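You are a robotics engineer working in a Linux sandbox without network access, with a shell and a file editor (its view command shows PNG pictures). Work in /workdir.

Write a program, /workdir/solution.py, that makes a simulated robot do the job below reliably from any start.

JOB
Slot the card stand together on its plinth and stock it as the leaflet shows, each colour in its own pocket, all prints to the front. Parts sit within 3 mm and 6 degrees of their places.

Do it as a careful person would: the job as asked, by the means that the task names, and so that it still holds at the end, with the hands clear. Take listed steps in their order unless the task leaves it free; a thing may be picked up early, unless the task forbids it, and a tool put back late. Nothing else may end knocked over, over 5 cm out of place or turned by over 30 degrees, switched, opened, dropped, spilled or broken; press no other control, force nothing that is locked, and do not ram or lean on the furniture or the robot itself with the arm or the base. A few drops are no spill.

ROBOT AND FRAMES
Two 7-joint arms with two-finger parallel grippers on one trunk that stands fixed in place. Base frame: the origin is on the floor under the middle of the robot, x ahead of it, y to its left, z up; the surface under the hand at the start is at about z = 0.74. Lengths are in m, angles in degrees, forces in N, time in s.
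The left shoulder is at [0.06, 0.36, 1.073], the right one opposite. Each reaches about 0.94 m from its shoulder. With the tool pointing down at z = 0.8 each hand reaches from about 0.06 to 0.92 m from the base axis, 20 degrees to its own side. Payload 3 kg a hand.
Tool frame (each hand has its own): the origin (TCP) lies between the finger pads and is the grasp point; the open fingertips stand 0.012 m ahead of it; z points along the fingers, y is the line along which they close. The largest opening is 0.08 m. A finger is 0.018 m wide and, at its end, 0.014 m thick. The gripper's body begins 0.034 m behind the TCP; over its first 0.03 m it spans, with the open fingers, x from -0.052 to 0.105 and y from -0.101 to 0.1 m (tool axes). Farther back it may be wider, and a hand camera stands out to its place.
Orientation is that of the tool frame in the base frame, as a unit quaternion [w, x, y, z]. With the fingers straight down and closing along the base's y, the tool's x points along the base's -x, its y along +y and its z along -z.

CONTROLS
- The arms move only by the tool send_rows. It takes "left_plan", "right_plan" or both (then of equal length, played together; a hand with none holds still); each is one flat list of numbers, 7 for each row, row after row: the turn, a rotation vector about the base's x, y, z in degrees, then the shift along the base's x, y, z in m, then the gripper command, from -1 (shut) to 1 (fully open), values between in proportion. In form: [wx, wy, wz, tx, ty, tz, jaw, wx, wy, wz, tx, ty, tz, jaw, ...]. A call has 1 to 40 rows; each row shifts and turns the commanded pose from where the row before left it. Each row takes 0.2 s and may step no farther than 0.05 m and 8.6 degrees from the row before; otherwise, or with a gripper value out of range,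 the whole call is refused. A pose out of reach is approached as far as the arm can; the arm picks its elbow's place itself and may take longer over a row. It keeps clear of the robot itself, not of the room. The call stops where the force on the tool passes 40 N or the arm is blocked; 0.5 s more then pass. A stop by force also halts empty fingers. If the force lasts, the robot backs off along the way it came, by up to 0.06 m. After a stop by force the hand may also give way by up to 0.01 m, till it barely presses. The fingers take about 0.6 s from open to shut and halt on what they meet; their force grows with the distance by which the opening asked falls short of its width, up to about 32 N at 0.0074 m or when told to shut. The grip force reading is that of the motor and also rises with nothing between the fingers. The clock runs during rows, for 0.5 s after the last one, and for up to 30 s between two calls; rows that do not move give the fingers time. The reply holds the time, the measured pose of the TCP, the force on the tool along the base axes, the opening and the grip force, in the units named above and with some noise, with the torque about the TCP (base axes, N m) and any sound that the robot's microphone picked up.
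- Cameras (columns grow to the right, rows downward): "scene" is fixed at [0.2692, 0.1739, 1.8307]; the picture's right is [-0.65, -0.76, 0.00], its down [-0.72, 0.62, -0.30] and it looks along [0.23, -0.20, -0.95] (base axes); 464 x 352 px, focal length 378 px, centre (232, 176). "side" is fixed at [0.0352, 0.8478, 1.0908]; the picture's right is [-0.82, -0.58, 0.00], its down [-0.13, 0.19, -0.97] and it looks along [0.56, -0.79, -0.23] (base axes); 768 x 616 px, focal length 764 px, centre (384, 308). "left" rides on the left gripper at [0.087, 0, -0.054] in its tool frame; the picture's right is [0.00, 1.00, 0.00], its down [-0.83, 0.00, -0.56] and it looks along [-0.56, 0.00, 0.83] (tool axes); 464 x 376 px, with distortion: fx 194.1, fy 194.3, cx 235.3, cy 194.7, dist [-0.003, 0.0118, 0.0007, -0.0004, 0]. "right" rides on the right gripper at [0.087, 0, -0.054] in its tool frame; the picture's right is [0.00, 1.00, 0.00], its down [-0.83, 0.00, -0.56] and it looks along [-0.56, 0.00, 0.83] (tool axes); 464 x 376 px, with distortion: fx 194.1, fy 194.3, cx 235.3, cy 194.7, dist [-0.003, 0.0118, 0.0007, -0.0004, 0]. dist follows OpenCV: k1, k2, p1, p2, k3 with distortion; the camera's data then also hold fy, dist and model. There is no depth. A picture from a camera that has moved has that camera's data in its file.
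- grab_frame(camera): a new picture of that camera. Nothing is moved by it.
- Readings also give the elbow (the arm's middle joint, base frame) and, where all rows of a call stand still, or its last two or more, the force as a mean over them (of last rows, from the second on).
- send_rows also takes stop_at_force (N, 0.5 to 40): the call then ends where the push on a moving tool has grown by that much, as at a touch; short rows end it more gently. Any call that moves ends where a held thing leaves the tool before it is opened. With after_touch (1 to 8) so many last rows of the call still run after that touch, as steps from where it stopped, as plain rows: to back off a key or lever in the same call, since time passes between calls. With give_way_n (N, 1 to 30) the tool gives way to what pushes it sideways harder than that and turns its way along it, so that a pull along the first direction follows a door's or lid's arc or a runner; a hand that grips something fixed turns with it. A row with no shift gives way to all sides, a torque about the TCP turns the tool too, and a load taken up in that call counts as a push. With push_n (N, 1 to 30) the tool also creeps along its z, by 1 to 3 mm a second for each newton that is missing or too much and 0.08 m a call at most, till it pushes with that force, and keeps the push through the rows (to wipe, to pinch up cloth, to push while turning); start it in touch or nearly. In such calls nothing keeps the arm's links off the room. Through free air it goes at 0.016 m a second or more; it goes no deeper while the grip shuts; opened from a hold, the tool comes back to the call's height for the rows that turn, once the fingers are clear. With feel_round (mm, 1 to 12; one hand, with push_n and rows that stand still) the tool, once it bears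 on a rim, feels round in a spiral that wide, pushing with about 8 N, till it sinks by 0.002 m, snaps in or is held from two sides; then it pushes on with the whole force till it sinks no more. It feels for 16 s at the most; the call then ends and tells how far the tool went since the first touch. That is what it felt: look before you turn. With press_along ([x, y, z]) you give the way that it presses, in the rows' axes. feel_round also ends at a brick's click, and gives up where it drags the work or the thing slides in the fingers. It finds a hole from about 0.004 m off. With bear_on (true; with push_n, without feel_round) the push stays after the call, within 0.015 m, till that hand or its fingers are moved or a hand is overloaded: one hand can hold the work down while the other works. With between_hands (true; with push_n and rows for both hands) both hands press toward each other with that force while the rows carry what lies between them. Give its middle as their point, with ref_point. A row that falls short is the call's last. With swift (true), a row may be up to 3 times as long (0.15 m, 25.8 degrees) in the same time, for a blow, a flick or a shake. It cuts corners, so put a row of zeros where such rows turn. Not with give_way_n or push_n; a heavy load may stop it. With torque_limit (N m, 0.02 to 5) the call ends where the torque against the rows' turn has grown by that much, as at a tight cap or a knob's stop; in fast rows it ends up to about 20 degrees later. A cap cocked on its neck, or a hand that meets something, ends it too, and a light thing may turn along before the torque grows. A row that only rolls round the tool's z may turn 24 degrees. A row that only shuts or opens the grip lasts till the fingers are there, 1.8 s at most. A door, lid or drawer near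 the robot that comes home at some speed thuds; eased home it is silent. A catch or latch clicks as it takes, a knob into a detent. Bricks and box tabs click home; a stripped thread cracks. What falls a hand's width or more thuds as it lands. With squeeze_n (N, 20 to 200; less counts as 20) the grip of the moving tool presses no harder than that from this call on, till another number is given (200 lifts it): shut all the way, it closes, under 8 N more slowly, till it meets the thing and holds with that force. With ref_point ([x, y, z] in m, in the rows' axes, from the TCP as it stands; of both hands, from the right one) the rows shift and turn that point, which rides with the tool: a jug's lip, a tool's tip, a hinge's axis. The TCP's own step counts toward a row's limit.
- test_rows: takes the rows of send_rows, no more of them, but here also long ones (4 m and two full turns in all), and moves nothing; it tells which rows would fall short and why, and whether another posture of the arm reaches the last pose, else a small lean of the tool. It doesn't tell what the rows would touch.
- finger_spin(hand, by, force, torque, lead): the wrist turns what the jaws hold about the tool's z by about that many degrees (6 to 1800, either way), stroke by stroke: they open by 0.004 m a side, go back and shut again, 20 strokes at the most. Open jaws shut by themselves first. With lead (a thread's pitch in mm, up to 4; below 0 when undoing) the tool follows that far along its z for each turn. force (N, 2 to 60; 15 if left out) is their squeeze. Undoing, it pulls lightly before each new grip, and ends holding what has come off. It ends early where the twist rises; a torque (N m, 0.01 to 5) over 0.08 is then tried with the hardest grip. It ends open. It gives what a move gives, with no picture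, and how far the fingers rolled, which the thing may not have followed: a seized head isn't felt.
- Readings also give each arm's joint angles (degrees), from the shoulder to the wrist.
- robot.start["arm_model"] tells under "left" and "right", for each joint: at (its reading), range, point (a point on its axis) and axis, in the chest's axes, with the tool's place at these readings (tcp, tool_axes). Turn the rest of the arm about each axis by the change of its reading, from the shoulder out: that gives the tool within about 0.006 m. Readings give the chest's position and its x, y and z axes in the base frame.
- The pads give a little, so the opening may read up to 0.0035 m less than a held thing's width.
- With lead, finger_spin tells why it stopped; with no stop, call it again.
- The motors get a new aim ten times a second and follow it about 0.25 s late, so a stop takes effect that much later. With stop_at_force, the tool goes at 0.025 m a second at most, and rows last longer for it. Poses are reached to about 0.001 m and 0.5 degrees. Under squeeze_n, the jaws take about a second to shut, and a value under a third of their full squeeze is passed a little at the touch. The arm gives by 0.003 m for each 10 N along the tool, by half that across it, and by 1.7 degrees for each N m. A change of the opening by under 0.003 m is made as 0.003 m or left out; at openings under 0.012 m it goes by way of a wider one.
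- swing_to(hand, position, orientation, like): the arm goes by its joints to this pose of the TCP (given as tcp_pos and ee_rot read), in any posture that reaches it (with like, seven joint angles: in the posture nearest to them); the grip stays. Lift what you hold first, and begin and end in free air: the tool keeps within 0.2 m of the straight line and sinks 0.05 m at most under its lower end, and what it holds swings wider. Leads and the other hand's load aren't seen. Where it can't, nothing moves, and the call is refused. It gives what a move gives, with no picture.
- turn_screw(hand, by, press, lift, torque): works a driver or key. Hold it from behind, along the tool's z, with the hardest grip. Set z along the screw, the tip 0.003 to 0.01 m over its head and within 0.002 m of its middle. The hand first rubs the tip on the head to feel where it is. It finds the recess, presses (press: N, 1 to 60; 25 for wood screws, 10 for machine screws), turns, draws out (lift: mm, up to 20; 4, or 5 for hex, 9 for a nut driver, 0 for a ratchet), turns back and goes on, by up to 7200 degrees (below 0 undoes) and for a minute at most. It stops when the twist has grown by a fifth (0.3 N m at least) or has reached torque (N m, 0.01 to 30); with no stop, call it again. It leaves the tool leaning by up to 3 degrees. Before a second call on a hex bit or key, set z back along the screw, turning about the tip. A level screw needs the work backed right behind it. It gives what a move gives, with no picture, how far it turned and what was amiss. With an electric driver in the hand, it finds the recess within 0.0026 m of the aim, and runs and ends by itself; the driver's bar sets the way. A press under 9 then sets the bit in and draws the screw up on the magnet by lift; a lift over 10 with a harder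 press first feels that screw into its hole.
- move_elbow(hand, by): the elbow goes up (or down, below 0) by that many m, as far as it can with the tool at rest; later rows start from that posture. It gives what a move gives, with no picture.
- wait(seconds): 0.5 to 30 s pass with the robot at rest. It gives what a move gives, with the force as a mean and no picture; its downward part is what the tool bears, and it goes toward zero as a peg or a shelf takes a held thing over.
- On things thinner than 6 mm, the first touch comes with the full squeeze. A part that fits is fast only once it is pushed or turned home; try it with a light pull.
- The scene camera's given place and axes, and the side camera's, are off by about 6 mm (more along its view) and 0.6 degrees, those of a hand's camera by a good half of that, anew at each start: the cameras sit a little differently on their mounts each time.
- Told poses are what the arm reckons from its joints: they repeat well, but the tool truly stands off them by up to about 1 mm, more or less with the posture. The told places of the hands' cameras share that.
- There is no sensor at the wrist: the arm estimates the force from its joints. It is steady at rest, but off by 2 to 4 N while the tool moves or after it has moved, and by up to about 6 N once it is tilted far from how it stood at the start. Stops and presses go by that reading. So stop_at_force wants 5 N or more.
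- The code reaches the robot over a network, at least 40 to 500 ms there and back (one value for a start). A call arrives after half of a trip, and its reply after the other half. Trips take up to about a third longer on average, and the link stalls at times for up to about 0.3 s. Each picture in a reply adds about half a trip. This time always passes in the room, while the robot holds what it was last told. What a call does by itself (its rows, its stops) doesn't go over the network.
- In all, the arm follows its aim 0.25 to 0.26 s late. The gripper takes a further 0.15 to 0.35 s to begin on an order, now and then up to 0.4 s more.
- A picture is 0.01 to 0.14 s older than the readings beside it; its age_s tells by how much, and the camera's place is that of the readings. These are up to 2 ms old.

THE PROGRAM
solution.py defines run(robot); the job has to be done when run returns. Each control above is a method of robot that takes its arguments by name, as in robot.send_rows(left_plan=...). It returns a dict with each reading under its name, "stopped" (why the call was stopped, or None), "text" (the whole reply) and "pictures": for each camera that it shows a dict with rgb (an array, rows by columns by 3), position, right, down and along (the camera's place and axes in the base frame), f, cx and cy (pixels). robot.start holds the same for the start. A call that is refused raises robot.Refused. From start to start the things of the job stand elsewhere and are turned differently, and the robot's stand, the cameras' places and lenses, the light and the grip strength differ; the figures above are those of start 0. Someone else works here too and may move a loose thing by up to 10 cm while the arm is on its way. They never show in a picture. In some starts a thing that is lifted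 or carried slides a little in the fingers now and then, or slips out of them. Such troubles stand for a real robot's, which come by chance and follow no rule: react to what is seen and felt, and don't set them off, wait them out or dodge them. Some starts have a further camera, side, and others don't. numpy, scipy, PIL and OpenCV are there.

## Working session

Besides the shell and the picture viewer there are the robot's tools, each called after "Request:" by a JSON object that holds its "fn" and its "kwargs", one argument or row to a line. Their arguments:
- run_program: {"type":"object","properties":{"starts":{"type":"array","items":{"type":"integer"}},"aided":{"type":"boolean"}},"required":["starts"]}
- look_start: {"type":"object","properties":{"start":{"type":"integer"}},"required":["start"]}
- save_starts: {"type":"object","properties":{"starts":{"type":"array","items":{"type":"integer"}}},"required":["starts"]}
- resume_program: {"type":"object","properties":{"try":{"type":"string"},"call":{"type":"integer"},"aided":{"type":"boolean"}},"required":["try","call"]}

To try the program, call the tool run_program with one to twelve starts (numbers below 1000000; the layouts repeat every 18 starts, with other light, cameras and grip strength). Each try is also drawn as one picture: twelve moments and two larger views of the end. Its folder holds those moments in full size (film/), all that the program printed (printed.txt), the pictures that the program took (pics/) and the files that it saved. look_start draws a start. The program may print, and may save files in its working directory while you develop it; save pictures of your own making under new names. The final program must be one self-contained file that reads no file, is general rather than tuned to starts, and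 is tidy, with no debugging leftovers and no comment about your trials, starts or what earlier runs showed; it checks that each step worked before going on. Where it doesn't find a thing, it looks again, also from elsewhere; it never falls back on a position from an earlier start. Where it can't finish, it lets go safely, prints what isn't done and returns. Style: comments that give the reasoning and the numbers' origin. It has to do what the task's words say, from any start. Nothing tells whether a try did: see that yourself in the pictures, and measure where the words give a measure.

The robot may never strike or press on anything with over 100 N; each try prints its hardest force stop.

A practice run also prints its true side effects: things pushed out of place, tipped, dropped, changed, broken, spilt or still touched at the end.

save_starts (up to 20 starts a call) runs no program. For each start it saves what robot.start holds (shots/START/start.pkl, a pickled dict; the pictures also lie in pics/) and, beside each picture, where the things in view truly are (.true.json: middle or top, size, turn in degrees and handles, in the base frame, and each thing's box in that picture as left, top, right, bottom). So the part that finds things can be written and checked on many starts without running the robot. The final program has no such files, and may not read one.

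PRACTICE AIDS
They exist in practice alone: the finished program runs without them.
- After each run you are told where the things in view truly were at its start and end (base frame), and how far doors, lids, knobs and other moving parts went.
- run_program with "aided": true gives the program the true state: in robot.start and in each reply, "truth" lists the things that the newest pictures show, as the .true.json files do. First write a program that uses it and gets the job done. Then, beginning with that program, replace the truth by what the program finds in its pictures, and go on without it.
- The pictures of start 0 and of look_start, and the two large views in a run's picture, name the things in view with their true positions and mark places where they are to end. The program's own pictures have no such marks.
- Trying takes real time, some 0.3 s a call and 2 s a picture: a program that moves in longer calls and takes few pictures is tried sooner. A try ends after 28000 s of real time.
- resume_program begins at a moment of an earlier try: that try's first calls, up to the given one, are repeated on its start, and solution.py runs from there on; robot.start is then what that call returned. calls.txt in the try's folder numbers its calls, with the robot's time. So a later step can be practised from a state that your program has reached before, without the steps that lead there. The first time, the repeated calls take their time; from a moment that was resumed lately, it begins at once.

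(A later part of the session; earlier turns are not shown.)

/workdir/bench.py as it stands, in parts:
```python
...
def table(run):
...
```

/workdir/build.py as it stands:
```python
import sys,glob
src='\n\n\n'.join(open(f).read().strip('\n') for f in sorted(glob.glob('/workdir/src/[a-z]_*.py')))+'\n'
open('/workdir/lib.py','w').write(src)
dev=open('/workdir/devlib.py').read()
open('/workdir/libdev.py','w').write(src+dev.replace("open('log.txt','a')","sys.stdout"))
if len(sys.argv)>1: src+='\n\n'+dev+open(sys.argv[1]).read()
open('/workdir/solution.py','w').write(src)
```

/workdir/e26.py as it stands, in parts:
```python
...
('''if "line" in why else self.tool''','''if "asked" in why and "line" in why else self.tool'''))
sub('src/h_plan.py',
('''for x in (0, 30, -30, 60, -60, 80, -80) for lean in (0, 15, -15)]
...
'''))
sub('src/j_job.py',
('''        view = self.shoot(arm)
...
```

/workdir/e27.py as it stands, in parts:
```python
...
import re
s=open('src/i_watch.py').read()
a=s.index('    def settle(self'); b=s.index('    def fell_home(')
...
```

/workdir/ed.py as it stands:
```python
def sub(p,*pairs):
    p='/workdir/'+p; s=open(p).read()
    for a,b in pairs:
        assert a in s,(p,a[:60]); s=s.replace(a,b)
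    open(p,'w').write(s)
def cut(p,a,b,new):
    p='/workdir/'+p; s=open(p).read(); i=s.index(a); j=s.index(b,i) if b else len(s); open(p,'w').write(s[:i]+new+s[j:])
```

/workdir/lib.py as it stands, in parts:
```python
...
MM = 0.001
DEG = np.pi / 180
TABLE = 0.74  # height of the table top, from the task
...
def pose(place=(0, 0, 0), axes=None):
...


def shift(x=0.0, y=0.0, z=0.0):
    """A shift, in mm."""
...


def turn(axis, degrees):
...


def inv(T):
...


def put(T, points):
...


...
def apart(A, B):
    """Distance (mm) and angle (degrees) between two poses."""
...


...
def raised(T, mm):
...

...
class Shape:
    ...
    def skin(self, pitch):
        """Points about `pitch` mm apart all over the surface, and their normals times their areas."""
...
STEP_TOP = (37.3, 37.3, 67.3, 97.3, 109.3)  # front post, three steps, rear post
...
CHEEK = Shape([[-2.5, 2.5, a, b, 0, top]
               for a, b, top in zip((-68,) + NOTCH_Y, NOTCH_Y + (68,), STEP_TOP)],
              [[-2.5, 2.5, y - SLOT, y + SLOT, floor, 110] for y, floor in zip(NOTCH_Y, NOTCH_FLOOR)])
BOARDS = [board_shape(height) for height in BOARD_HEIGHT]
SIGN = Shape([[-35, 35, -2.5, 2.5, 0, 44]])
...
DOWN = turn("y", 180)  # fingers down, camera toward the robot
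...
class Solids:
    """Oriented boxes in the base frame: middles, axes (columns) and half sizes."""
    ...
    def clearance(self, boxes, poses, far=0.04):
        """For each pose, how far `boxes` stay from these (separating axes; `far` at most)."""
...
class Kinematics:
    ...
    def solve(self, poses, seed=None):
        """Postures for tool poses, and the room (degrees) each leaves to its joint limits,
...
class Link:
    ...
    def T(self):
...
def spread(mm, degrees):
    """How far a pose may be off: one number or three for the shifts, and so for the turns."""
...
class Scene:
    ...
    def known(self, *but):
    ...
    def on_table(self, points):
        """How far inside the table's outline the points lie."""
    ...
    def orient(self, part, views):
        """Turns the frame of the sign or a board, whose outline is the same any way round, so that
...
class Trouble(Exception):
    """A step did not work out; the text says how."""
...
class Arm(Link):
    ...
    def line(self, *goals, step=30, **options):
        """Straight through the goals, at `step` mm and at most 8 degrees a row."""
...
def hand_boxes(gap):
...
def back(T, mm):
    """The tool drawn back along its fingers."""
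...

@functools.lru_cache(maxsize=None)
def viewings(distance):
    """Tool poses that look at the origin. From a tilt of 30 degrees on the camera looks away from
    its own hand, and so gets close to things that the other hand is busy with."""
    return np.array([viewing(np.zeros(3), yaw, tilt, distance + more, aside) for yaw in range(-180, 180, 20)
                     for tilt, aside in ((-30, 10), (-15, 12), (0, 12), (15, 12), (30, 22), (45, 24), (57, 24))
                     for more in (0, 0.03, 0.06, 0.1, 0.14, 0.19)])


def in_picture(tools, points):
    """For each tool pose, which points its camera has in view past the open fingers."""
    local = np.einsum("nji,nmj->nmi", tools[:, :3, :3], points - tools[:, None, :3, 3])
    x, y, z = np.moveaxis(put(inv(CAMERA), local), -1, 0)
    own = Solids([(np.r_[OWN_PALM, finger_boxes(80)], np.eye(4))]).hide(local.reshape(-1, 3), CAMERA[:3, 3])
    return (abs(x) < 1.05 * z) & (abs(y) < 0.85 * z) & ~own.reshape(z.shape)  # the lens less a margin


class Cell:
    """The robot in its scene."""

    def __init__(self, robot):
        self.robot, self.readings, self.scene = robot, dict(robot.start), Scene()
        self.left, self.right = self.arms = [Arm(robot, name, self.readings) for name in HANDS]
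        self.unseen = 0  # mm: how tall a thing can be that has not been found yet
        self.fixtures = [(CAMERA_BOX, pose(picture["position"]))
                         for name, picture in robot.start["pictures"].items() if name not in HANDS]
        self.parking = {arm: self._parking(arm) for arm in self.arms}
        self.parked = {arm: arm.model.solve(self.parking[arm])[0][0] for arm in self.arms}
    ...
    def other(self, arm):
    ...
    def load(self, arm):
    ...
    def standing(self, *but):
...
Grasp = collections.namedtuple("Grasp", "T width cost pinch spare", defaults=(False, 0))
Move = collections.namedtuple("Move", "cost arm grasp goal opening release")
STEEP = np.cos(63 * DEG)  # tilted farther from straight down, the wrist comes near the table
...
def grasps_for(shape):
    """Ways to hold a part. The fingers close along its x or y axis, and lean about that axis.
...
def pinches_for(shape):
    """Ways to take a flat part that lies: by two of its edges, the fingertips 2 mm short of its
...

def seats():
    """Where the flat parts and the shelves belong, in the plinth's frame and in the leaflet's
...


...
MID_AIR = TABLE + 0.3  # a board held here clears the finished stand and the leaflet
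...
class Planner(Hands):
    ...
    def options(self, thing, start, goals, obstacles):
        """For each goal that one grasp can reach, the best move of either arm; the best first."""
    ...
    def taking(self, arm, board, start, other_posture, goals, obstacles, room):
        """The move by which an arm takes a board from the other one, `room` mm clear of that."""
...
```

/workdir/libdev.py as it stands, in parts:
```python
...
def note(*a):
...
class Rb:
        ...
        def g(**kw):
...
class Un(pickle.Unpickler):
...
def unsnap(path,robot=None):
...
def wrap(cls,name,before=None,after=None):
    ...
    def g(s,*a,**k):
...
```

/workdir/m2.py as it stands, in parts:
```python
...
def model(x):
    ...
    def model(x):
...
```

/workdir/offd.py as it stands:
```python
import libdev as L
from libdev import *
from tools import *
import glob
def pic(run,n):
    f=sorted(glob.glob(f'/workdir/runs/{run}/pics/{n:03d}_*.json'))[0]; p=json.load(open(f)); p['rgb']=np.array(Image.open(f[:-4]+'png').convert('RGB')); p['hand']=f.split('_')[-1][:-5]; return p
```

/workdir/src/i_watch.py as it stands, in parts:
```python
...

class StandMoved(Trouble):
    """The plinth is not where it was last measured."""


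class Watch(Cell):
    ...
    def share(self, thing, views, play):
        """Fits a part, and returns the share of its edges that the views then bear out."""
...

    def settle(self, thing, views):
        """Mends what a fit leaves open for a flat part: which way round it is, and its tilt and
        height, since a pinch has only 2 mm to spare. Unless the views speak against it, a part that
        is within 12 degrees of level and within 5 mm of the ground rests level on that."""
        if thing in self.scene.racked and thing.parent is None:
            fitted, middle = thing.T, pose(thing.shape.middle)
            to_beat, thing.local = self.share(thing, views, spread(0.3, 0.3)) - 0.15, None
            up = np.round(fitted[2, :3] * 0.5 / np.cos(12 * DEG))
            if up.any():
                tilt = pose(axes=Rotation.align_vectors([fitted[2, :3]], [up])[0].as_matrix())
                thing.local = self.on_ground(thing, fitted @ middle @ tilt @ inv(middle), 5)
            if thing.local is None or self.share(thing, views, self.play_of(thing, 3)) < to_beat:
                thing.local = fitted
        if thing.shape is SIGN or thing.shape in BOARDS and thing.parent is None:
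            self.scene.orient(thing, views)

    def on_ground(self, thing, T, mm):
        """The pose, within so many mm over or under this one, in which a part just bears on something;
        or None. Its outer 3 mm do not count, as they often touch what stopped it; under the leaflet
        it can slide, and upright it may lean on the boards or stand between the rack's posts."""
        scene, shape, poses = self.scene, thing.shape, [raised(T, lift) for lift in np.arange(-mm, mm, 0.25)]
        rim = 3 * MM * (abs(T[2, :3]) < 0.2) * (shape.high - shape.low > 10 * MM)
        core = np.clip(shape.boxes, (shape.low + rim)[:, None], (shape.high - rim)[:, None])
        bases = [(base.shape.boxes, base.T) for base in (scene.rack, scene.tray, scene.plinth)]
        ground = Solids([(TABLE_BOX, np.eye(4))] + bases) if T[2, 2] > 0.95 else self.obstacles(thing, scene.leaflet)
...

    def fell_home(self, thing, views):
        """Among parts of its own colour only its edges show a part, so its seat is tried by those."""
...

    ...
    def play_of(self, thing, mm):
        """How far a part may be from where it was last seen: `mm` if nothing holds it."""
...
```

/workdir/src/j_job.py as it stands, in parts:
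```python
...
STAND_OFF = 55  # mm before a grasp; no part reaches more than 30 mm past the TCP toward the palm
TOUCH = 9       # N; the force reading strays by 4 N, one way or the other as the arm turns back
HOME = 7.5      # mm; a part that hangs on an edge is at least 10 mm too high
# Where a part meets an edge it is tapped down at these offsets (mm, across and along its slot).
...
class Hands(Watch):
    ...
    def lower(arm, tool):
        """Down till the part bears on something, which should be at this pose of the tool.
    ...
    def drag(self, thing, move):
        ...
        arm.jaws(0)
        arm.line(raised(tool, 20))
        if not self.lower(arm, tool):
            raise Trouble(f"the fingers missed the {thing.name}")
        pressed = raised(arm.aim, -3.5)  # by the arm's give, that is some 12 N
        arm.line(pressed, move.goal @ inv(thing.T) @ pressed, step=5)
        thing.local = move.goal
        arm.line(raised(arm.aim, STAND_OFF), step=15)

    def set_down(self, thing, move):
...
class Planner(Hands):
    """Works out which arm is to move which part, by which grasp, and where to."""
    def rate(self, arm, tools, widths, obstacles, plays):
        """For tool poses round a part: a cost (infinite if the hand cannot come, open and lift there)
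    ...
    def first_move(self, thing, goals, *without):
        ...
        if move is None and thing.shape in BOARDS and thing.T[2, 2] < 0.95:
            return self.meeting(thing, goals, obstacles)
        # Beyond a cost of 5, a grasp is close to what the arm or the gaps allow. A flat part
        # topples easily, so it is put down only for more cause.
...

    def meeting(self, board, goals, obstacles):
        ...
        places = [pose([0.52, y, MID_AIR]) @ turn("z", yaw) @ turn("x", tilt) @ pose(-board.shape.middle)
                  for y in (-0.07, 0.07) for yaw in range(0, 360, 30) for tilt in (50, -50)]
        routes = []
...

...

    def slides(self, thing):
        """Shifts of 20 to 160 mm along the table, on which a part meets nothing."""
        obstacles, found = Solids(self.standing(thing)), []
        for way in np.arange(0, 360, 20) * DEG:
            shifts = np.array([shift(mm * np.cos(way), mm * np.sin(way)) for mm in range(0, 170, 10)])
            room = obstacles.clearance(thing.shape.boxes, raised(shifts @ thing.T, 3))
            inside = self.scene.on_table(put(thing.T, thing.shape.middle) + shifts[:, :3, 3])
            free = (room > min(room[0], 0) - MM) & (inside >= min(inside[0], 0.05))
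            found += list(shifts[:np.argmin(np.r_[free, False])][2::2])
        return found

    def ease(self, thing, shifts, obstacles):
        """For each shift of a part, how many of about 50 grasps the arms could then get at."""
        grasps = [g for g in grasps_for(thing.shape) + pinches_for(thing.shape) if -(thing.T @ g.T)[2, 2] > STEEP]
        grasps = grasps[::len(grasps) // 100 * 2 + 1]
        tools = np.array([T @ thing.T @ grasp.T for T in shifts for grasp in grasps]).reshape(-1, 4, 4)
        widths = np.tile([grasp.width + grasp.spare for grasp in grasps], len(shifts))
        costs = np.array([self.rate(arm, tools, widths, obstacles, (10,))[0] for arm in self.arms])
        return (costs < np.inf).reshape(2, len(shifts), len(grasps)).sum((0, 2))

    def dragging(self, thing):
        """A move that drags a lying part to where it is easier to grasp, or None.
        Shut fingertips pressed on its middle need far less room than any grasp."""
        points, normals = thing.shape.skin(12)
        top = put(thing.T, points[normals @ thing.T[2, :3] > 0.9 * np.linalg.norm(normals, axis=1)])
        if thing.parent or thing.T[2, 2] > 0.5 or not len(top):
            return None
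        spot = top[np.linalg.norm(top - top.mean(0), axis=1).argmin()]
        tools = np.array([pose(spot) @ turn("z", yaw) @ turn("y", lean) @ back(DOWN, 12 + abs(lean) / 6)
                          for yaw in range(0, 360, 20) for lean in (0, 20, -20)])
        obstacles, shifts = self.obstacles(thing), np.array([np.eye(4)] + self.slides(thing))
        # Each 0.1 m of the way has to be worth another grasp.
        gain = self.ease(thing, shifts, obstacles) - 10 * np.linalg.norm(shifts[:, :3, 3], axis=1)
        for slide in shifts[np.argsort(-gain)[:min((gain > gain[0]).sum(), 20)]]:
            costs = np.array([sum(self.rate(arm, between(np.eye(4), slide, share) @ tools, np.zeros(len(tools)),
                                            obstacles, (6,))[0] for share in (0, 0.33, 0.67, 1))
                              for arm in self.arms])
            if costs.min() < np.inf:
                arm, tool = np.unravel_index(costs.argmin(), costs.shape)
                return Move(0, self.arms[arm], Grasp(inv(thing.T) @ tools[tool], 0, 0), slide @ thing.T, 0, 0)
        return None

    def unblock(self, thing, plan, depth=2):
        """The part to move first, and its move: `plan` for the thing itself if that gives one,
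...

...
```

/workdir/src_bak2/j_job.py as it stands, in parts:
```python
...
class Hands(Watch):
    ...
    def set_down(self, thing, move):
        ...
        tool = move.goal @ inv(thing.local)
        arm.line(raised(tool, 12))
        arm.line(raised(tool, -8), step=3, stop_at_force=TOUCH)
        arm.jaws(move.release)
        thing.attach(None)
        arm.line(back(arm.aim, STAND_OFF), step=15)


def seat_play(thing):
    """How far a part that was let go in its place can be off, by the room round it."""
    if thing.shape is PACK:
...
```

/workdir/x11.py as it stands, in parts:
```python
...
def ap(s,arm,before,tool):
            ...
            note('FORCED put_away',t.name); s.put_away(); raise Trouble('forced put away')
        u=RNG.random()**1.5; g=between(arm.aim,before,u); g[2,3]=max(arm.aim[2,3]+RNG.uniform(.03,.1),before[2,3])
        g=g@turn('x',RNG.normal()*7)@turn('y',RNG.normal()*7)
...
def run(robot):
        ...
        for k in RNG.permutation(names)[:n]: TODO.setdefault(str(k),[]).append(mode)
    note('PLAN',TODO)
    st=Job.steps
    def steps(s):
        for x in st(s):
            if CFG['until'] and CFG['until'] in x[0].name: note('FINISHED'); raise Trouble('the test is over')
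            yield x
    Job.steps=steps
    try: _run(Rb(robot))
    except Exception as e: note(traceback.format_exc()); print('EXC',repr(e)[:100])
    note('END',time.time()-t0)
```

```bash
cd /workdir && cat > e28.py <<'E'
from ed import *
s=open('src/i_watch.py').read()
a=s.index('    def settle(self'); b=s.index('    def fell_home(')
s=s[:a]+'''    def settle(self, thing, views):
        """Mends what a fit leaves open for a flat part: which way round it is, and its tilt and
        height, since a pinch has only 2 mm to spare. Unless the views speak against it, a part that
        lies within 12 degrees of level and within 5 mm of the ground rests level on that."""
        if thing in self.scene.racked and thing.parent is None:
            fitted, level = thing.T, levelled(thing)
            if apart(fitted, level)[1] < 12 and abs(level[2, 2]) < 0.5:
                to_beat = self.share(thing, views, spread(0.3, 0.3)) - 0.15
                thing.local = self.on_ground(thing, level, 5)
                if thing.local is None or self.share(thing, views, self.play_of(thing, 3)) < to_beat:
                    thing.local = fitted
        if thing.shape is SIGN or thing.shape in BOARDS and thing.parent is None:
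            self.scene.orient(thing, views)

    def on_ground(self, thing, T, mm):
        """The pose, within so many mm over or under this one, in which a lying part just bears on
        something; or None. Its outer 3 mm do not count, as they often touch what stopped it."""
        shape, poses = thing.shape, [raised(T, lift) for lift in np.arange(-mm, mm, 0.25)]
        rim = 3 * MM * (abs(T[2, :3]) < 0.5)
        core = np.clip(shape.boxes, (shape.low + rim)[:, None], (shape.high - rim)[:, None])
        first = np.argmax(self.obstacles(thing, self.scene.leaflet).clearance(core, poses) > -0.2 * MM)
        return poses[first] if first else None

'''+s[b:]
s=s.replace('''class StandMoved(Trouble):''','''def levelled(thing):
    """A thing's pose, turned about its middle so that its most nearly level face is level."""
    up, middle = thing.T[2, :3], pose(thing.shape.middle)
    tilt = Rotation.align_vectors([up], [np.sign(up) * (abs(up) == abs(up).max())])[0]
    return thing.T @ middle @ pose(axes=tilt.as_matrix()) @ inv(middle)


class StandMoved(Trouble):''')
open('src/i_watch.py','w').write(s)
s=open('src/j_job.py').read()
a=s.index('    def slides(self'); b=s.index('    def unblock(')
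s=s[:a]+'''    def slides(self, thing):
        """Poses that a part can slide to, 20 to 160 mm along the table, without meeting anything.
        Once it is clear of all that could prop it up, it lies flat on the table."""
        obstacles, flat, found = Solids(self.standing(thing)), levelled(thing), []
        flat[2, 3] += TABLE - put(flat, thing.shape.corners)[:, 2].min()
        for way in np.arange(0, 360, 20) * DEG:
            shifts = np.array([shift(mm * np.cos(way), mm * np.sin(way)) for mm in range(0, 170, 10)])
            room = obstacles.clearance(thing.shape.boxes, raised(shifts @ thing.T, 3))
            inside = self.scene.on_table(put(thing.T, thing.shape.middle) + shifts[:, :3, 3])
            free = (room > min(room[0], 0) - MM) & (inside >= min(inside[0], 0.05))
            shifts = shifts[:np.argmin(np.r_[free, False])][2::2]
            clear = obstacles.clearance(thing.shape.boxes, shifts @ flat) > 3 * MM
            found += [T @ (flat if drops else thing.T) for T, drops in zip(shifts, clear)]
        return found

    def ease(self, thing, poses, obstacles):
        """For each pose of a part, how many of about 50 grasps the arms could get at."""
        grasps = [g for g in grasps_for(thing.shape) + pinches_for(thing.shape) if -(thing.T @ g.T)[2, 2] > STEEP]
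        grasps = grasps[::len(grasps) // 100 * 2 + 1]
        tools = np.array([T @ grasp.T for T in poses for grasp in grasps]).reshape(-1, 4, 4)
        widths = np.tile([grasp.width + grasp.spare for grasp in grasps], len(poses))
        costs = np.array([self.rate(arm, tools, widths, obstacles, (10,))[0] for arm in self.arms])
        return (costs < np.inf).reshape(2, len(poses), len(grasps)).sum((0, 2))

    def dragging(self, thing):
        """A move that drags a lying part to where it is easier to grasp, or None.
        Shut fingertips pressed on its middle need far less room than any grasp."""
        points, normals = thing.shape.skin(12)
        top = points[normals @ thing.T[2, :3] > 0.75 * np.linalg.norm(normals, axis=1)]
        if thing.parent or thing.T[2, 2] > 0.7 or not len(top):
            return None
        obstacles, goals = self.obstacles(thing), np.array([thing.T] + self.slides(thing))
        spots = goals[:, :3] @ np.r_[top[np.linalg.norm(top - top.mean(0), axis=1).argmin()], 1]
        tools = np.array([pose(spots[0]) @ turn("z", yaw) @ turn("y", lean) @ back(DOWN, 12 + abs(lean) / 6)
                          for yaw in range(0, 360, 20) for lean in (0, 20, -20)])
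        # Each 0.1 m of the way has to be worth another grasp.
        gain = self.ease(thing, goals, obstacles) - 10 * np.linalg.norm(spots - spots[0], axis=1)
        for k in np.argsort(-gain)[:min((gain > gain[0]).sum(), 20)]:
            costs = np.array([sum(self.rate(arm, pose(share * (spots[k] - spots[0])) @ tools, np.zeros(len(tools)),
                                            obstacles, (6,))[0] for share in (0, 0.33, 0.67, 1))
                              for arm in self.arms])
            if costs.min() < np.inf:
                arm, tool = np.unravel_index(costs.argmin(), costs.shape)
                return Move(0, self.arms[arm], Grasp(inv(thing.T) @ tools[tool], 0, 0), goals[k], 0, 0)
        return None

'''+s[b:]
open('src/j_job.py','w').write(s)
sub('src/j_job.py',
('''        arm.line(raised(tool, 20))
        if not self.lower(arm, tool):
            raise Trouble(f"the fingers missed the {thing.name}")
        pressed = raised(arm.aim, -3.5)  # by the arm's give, that is some 12 N
        arm.line(pressed, move.goal @ inv(thing.T) @ pressed, step=5)
        thing.local = move.goal
        arm.line(raised(arm.aim, STAND_OFF), step=15)
''','''        arm.line(raised(tool, 12))
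        if not arm.line(raised(tool, -9), step=1, stop_at_force=TOUCH - 2):
            raise Trouble(f"the fingers missed the {thing.name}")
        # The robot keeps up a light push, and so follows the part down off whatever it rests on.
        way = put(move.goal - thing.T, thing.shape.middle) * [1, 1, 0]
        arm.line(arm.aim, arm.aim, pose(way) @ arm.aim, step=2.5, push_n=DRAG)
        thing.local, arm.aim = move.goal, arm.tool
        arm.line(raised(arm.aim, STAND_OFF), step=15)
'''),
('''HOME = 7.5 ''','''DRAG = 7        # N; just more than the force reading can be off
HOME = 7.5 '''))
E
python e28.py; python build.py x11.py; python t105.py 053_start92:cheek2 053_start93:board4 053_start95:price 053_start90:price:4 053_start90:price:6; cat x10.py | head -30; cat rs.py x8.py
```

```text
053_start92/s0536 cheek 2 [489. 236. 761.] [0.98 0.1  0.18] ('cheek 2', 'left', np.float64(6.3), 37.3, array([ 12., -30.,  19.]), array([ 0.03,  0.2 , -0.98]), 'goal', array([0.76, 0.2 , 0.74]), array([1., 0., 0.])) 3
053_start93/s0561 board 4 [596. -53. 769.] [-0.27  0.96 -0.01] there is no way to grasp the board 4 0
053_start95/s0627 price sign [572. 396. 750.] [0. 1. 0.] ('price sign', 'left', 0, 0, array([-6., 14., 17.]), array([ 0., -0., -1.]), 'goal', array([0.59, 0.44, 0.75]), array([0., 1., 0.])) 2
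053_start90/s0555 price sign [ 380. -283.  751.] [ 0.  1. -0.] ('price sign', 'right', np.float64(8.0), 70, array([ 0., 14., 28.]), array([-0.01,  0.5 , -0.87]), 'goal', array([ 0.37, -0.37,  0.75]), array([0., 1., 0.])) 8
053_start90/s0613 price sign [ 379. -286.  750.] [ 0.  1. -0.] ('price sign', 'right', np.float64(8.1), 70, array([ 0., 14., 28.]), array([-0.  ,  0.5 , -0.87]), 'goal', array([ 0.37, -0.37,  0.75]), array([0., 1., 0.])) 8
import json,glob
def run(robot):
    rb=Rb(robot); J,_=unsnap(glob.glob('/workdir/runs/043_start85/s0256_adv*')[0],rb); J.readings.update(robot.start); S=J.scene
    for a in J.arms: a.aim=a.tool; a.opening=round(a.gap)
    A=J.left; A.opening=0; t=S.cheeks[1]; ims=[]; T0=t.local; A0=A.aim; rng=np.random.default_rng(1)
    def look(tag,show=True):
        V=[J.shoot(a) for a in J.arms]; b=t.local
        for _ in range(2): sh=J.share(t,V,spread(3,4))
        side=np.sign(t.T[:3,0]@A.tool[:3,2]); lean=side*-t.T[2,0]/DEG
        note(tag,'share %.2f'%sh,'lean away %.2f'%lean,'pitch %.2f'%(t.T[2,1]/DEG),'pos',t.T[:3,3]*1e3,'gap %.1f'%A.gap,A.readings['left_ft_force'])
        ims.append(np.vstack([ov(v,[t],1) for v in V])); return round(lean,1) if sh>.8 else None
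    try:
        exec(open('/workdir/exp.py').read(),{**globals(),**locals()})
    except Exception as e: print(traceback.format_exc()[-400:])
    cv2.imwrite('/workdir/v/a.png',np.hstack(ims[-4:])[...,::-1])
from offd import *
import sys,json
M=json.load(open('resume.json')) if os.path.exists('resume.json') else {}
for a in sys.argv[1:]:
    f=glob.glob(f'/workdir/runs/{a}*.pkl')[0]; J,_=unsnap(f); t=J.readings['time_s']; M[str(t)]=f
    print(f[14:],t,[l.strip() for l in open(os.path.dirname(f)+'/calls.txt') if f' {t} s' in l])
json.dump(M,open('resume.json','w'))
import json
def run(robot):
    M=json.load(open('/workdir/resume.json')); f=M[min(M,key=lambda t:abs(float(t)-robot.start['time_s']))]
    rb=Rb(robot); J,_=unsnap(f,rb); J.readings.update(robot.start); S=J.scene; J.setbacks=[]
    for t in S.things:
        for k in('seat','last'): t.__dict__.setdefault(k,None)
    if getattr(S,'table',None) is None:
        import glob; J0,V0=unsnap(glob.glob(os.path.dirname(f)+'/s*_survey.pkl')[0]); J0.scene.find_table(V0); S.table=J0.scene.table; Rb.n=int(os.path.basename(f)[1:5])
    t=[t for t in S.things if tag(t)==f[:-4].split('_')[-1]][0]
    try: J.install(t,J.cur); note('DONE',t.name)
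    except Exception as e: note(traceback.format_exc()); print('EXC',repr(e)[:100])
    snap(J,'after')
    J.stand_clear()
```

```bash
cd /workdir && cat > t107.py <<'E'
from offd import *
L.note=lambda *a:None
job,V=unsnap('runs/053_start93/s0561_i_board4.pkl'); sc=job.scene; t=sc.boards[3]; job.setbacks=[]
G=np.array([t.T]+job.slides(t)); ob=job.obstacles(t); E=job.ease(t,G,ob)
print(len(G)); 
for g,e in zip(G,E):
    if e or abs(g[2,0])<.01: print((put(g,t.shape.middle)*1e3).round(),g[2,:3].round(1),e)
im=np.full((700,900,3),255,np.uint8); px=lambda P:np.int32(np.c_[450-P[:,1]*1000,1000-P[:,0]*1000])
for x in sc.known():
    for e in x.shape.edges: cv2.line(im,*map(tuple,px(put(x.T,e[:2])).tolist()),(0,0,255) if x is t else (0,0,0))
for g in G: cv2.circle(im,tuple(px(put(g,[t.shape.middle]))[0].tolist()),2,(0,160,0),-1)
cv2.polylines(im,[px(sc.table[:,0])],True,(255,0,0)); cv2.imwrite('v/a.png',im)
E
python t107.py
```

```text
3
```

View /workdir/v/a.png

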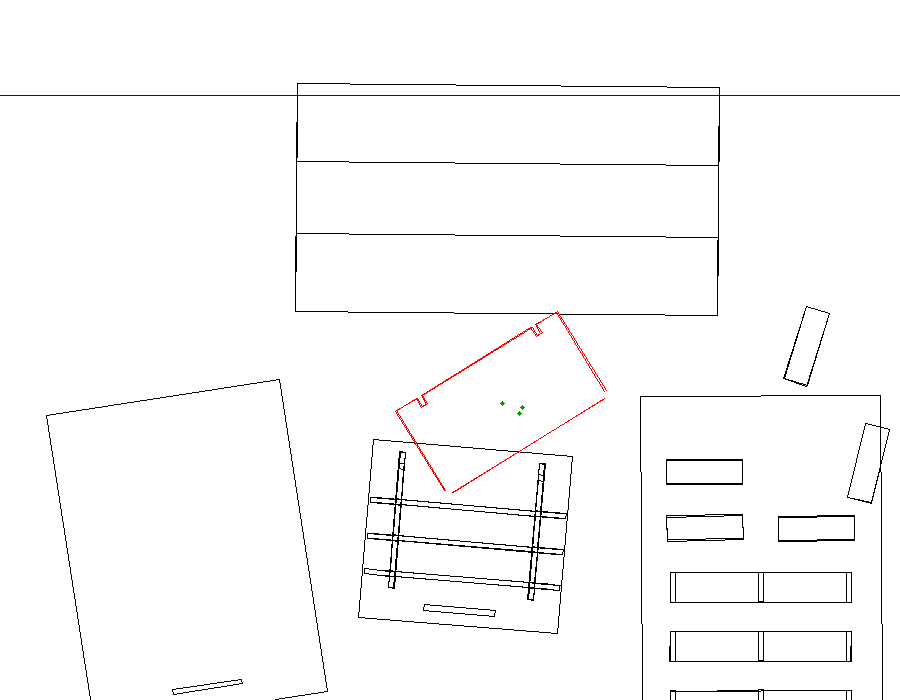

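```bash
cd /workdir && cat > e29.py <<'E'
from ed import *
s=open('src/h_plan.py').read()
a=s.index('@functools.lru_cache(maxsize=None)\ndef pinches_for'); b=s.index('def seats(')
s=s[:a]+'''@functools.lru_cache(maxsize=None)
def pinches_for(shape):
    """Ways to take a flat part that lies: by two of its edges, the fingertips 2 mm short of its
    underside. A hand that is pitched toward the part's top can then stand it up. Each way has a
    frame whose x axis joins the two edges."""
    ways = []
    if shape is SIGN:
        ways = [(shift(0, 0, 22 + pitch / 5), 70, pitch) for pitch in (0, 30, 38, 45, -30, -45)]
    elif shape is CHEEK:  # between the top riser and the rear edge, or else between a step and the foot
        ways = [(shift(0, 44.45, 80) @ turn("z", 90), 47.1, pitch) for pitch in (0, 30, 38, 45, -30)]
        ways += [(shift(0, y, top / 2) @ turn("z", 90) @ turn("y", 90), top, pitch)
                 for y, top in ((-30, STEP_TOP[1]), (2, STEP_TOP[2])) for pitch in (0, 30, -30)]
    elif shape is BOARDS[0]:
        ways = [(shift(x, 0, 29) @ turn("y", 90), 58, pitch) for x in (86, -86, 50, -50) for pitch in (0, 25, -25)]
    pinches = [(T @ turn("z", face) @ shift(y=0.5 - 12 * np.cos(pitch * DEG) - 9 * abs(np.sin(pitch * DEG)))
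                @ turn("x", 90 - pitch), width, 3, 0) for T, width, pitch in ways for face in (0, 180)]
    if shape in BOARDS:
        # Most boards are too tall for the jaws, but one finger's corner catches in a notch by 3 mm
        # while the other bears on the end. The board then turns a little, and the gap shrinks.
        pinches += [(turn("z", end) @ shift(89.2, 0, 2.5) @ turn("y", -30) @ turn("z", face) @ shift(0, 0.5, 9)
                     @ turn("x", 90 - pitch) @ shift(0, -9, 12), 27.5, 5 + abs(pitch) / 15, 16)
                    for end in (0, 180) for face in (0, 180) for pitch in (0, 14, -14, 26, -26)]
    return [Grasp(T @ turn("z", flip + 90) @ DOWN, width, cost, True, spare)
            for T, width, cost, spare in pinches for flip in (0, 180)]


'''+s[b:]
open('src/h_plan.py','w').write(s)
E
python - <<'E'
import lib,pickle
pickle.dump([g.T for g in lib.pinches_for(lib.BOARDS[1])],open('/tmp/old.pkl','wb'))
E
python e29.py; python build.py x11.py; python - <<'E'
import lib,pickle,numpy as np
np.set_printoptions(precision=1,suppress=True)
old=pickle.load(open('/tmp/old.pkl','rb')); new=lib.pinches_for(lib.BOARDS[1])
print([round(min(abs(g.T-T).max() for g in new),5) for T in old])
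for g in new[:10:2]: print(g.cost,g.T[:3,2],lib.put(g.T,np.array([[9,13.75,12],[-9,13.75,12],[9,-13.75,12],[-9,-13.75,12]])*1e-3).ravel()*1e3)
E
python t105.py 053_start93:board4
```

```text
[np.float64(0.0), np.float64(0.0), np.float64(0.0), np.float64(0.0), np.float64(0.0), np.float64(0.0), np.float64(0.0), np.float64(0.0)]
5.0 [ 0.  1. -0.] [ 81.8   0.5 -12.2  72.8   0.5   3.4 105.6   0.5   1.6  96.6   0.5  17.2]
5.933333333333334 [ 0.1  1.  -0.2] [ 81.5  -3.9 -11.7  72.8   0.5   3.4 105.3  -3.9   2.   96.6   0.5  17.2]
5.933333333333334 [-0.1  1.   0.2] [ 81.5   4.9 -11.7  72.8   0.5   3.4 105.3   4.9   2.   96.6   0.5  17.2]
6.733333333333333 [ 0.2  0.9 -0.4] [ 80.9  -7.4 -10.6  72.8   0.5   3.4 104.7  -7.4   3.2  96.6   0.5  17.2]
6.733333333333333 [-0.2  0.9  0.4] [ 80.9   8.4 -10.6  72.8   0.5   3.4 104.7   8.4   3.2  96.6   0.5  17.2]
053_start93/s0561 board 4 [596. -53. 769.] [-0.27  0.96 -0.01] there is no way to grasp the board 4 0
```

```bash
cd /workdir && cat > t107.py <<'E'
from offd import *
L.note=lambda *a:None
job,V=unsnap('runs/053_start93/s0561_i_board4.pkl'); sc=job.scene; t=sc.boards[3]; job.setbacks=[]
for g in pinches_for(t.shape):
    T=t.T@g.T
    if -T[2,2]<STEEP or T[1,3]<-.05: continue
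    r={x.name:round(Solids([(x.shape.boxes,x.T)]).clearance(hand_boxes(g.width+22),T)[0]*1e3) for x in sc.known(t)}
    print((T[:3,3]*1e3).round(),T[:3,2],{k:v for k,v in r.items() if v<6},[a.model.solve(T)[1][0].round() for a in job.arms],[job.rate(a,T[None],np.array([43.5]),job.obstacles(t),(18,10,6))[0].round(1) for a in job.arms])
E
python t107.py
```

```text
[593.  42. 805.] [-0.13  0.24 -0.96] {'board 3': -13, 'cheek 2': -7} [np.float64(58.0), np.float64(12.0)] [array([inf]), array([inf])]
[593.  42. 805.] [-0.13  0.24 -0.96] {'board 3': -5, 'cheek 2': -7} [np.float64(22.0), np.float64(57.0)] [array([inf]), array([inf])]
[591.  39. 806.] [-0.01  0.44 -0.9 ] {'board 3': -20, 'cheek 2': -6} [np.float64(57.0), np.float64(16.0)] [array([inf]), array([inf])]
[591.  39. 806.] [-0.01  0.44 -0.9 ] {'board 3': -11, 'cheek 2': -6} [np.float64(16.0), np.float64(59.0)] [array([inf]), array([inf])]
[594.  45. 803.] [-0.25  0.02 -0.97] {'board 3': -6, 'cheek 2': -4} [np.float64(59.0), np.float64(10.0)] [array([inf]), array([inf])]
[594.  45. 803.] [-0.25  0.02 -0.97] {'board 3': 1, 'cheek 2': -4} [np.float64(31.0), np.float64(52.0)] [array([inf]), array([inf])]
[590.  36. 807.] [ 0.09  0.59 -0.8 ] {'board 3': -27, 'cheek 2': -6} [np.float64(54.0), np.float64(21.0)] [array([inf]), array([inf])]
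[590.  36. 807.] [ 0.09  0.59 -0.8 ] {'board 3': -18, 'cheek 1': 1, 'cheek 2': -6} [np.float64(12.0), np.float64(53.0)] [array([inf]), array([inf])]
[594.  47. 801.] [-0.33 -0.17 -0.93] {'board 3': 0, 'cheek 2': -1} [np.float64(58.0), np.float64(9.0)] [array([inf]), array([inf])]
[594.  47. 801.] [-0.33 -0.17 -0.93] {'leaflet': 5, 'cheek 2': 4} [np.float64(42.0), np.float64(41.0)] [array([1.1]), array([1.1])]
```

```bash
cd /workdir && cat > e30.py <<'E'
from ed import *
sub('src/j_job.py',('''            return self.meeting(thing, goals, obstacles)
''','''            return self.meeting(thing, goals, obstacles) or self.aside(thing, *without)
'''))
sub('x11.py',("""    note('PLAN',TODO)
""","""    note('PLAN',TODO)
    if CFG.get('pitch'):
        global pinches_for
        pf=pinches_for; want=RNG.choice([14,26])
        def pinches_for(shape): return [g._replace(cost=g.cost+(0 if abs(g.cost-5-want/15)<.01 else 2.5)) if g.spare else g for g in pf(shape)]
    if CFG.get('drag'):
        ub=Planner.unblock; dragged=set(); ez=Planner.ease
        def unblock(s,t,plan,depth=2):
            if t in s.scene.racked and t.name not in dragged:
                Planner.ease=lambda s,t,P,o: ez(s,t,P,o)+(np.linalg.norm(P[:,:3,3]-P[0,:3,3],axis=1)>.035)*3
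                m=s.dragging(t); Planner.ease=ez
                if m: return t,m
            return ub(s,t,plan,depth)
        Planner.unblock=unblock; wrap(Hands,'drag',before=lambda s,t,m:dragged.add(t.name))
"""))
sub('x11.py',("u=RNG.random()**1.5","u=RNG.random()**CFG.get('power',1.5)"))
E
python e30.py; echo '{"seed":0,"until":"pack","pitch":1,"drag":1,"power":1.0,"drops":[[["cheek 1","cheek 2"],1,"drop"],[["board 1","board 2","board 3","board 4"],2,"drop"],[["price sign"],1,"drop"]]}' > drop.json; python build.py x11.py; python t105.py 053_start93:board4; python smoke.py "[0]" 2>&1 | tail -3
```

```text
053_start93/s0561 board 4 [596. -53. 769.] [-0.27  0.96 -0.01] there is no way to grasp the board 4 4
0 ok 399 calls [] [] 71
```

```bash
cd /workdir && cat > t107.py <<'E'
from offd import *
L.note=lambda *a:None
job,V=unsnap('runs/053_start93/s0561_i_board4.pkl'); sc=job.scene; t=sc.boards[3]; job.setbacks=[]
ob=job.obstacles(t); goals=job.goals(t,t.seat)
for tilts in ((50,-50),(57,-57),(62,-62),(35,-35)):
    places = [pose([0.52, y, MID_AIR]) @ turn("z", yaw) @ turn("x", tilt) @ pose(-t.shape.middle) for y in (-0.07, 0.07) for yaw in range(0, 360, 30) for tilt in tilts]
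    O=job.options(t,t.T,places,ob); n=0
    for m in O:
        n+=bool(job.taking(job.other(m.arm),t,m.goal,m.arm.model.solve(m.goal@m.grasp.T)[0][0],goals,ob,15))
    print(tilts,len(O),n,[(m.goal@m.grasp.T)[2,2].round(2) for m in O[:3]])
E
python t107.py
```

```text
(50, -50) 0 0 []
(57, -57) 21 13 [np.float64(-0.55), np.float64(-0.55), np.float64(-0.55)]
(62, -62) 22 12 [np.float64(-0.62), np.float64(-0.62), np.float64(-0.62)]
(35, -35) 0 0 []
```

```bash
cd /workdir && sed -i 's/for tilt in (50, -50)\]/for tilt in (50, -50, 58, -58)]/' src/j_job.py && python build.py x11.py && python t105.py 053_start93:board4
```

```text
053_start93/s0561 board 4 [596. -53. 769.] [-0.27  0.96 -0.01] ('board 4', 'right', np.float64(9.2), 27.5, array([-91.,   6.,  -1.]), array([-0.33, -0.17, -0.93]), 'goal', array([ 0.52, -0.11,  1.01]), array([0.  , 0.85, 0.53])) 4
```

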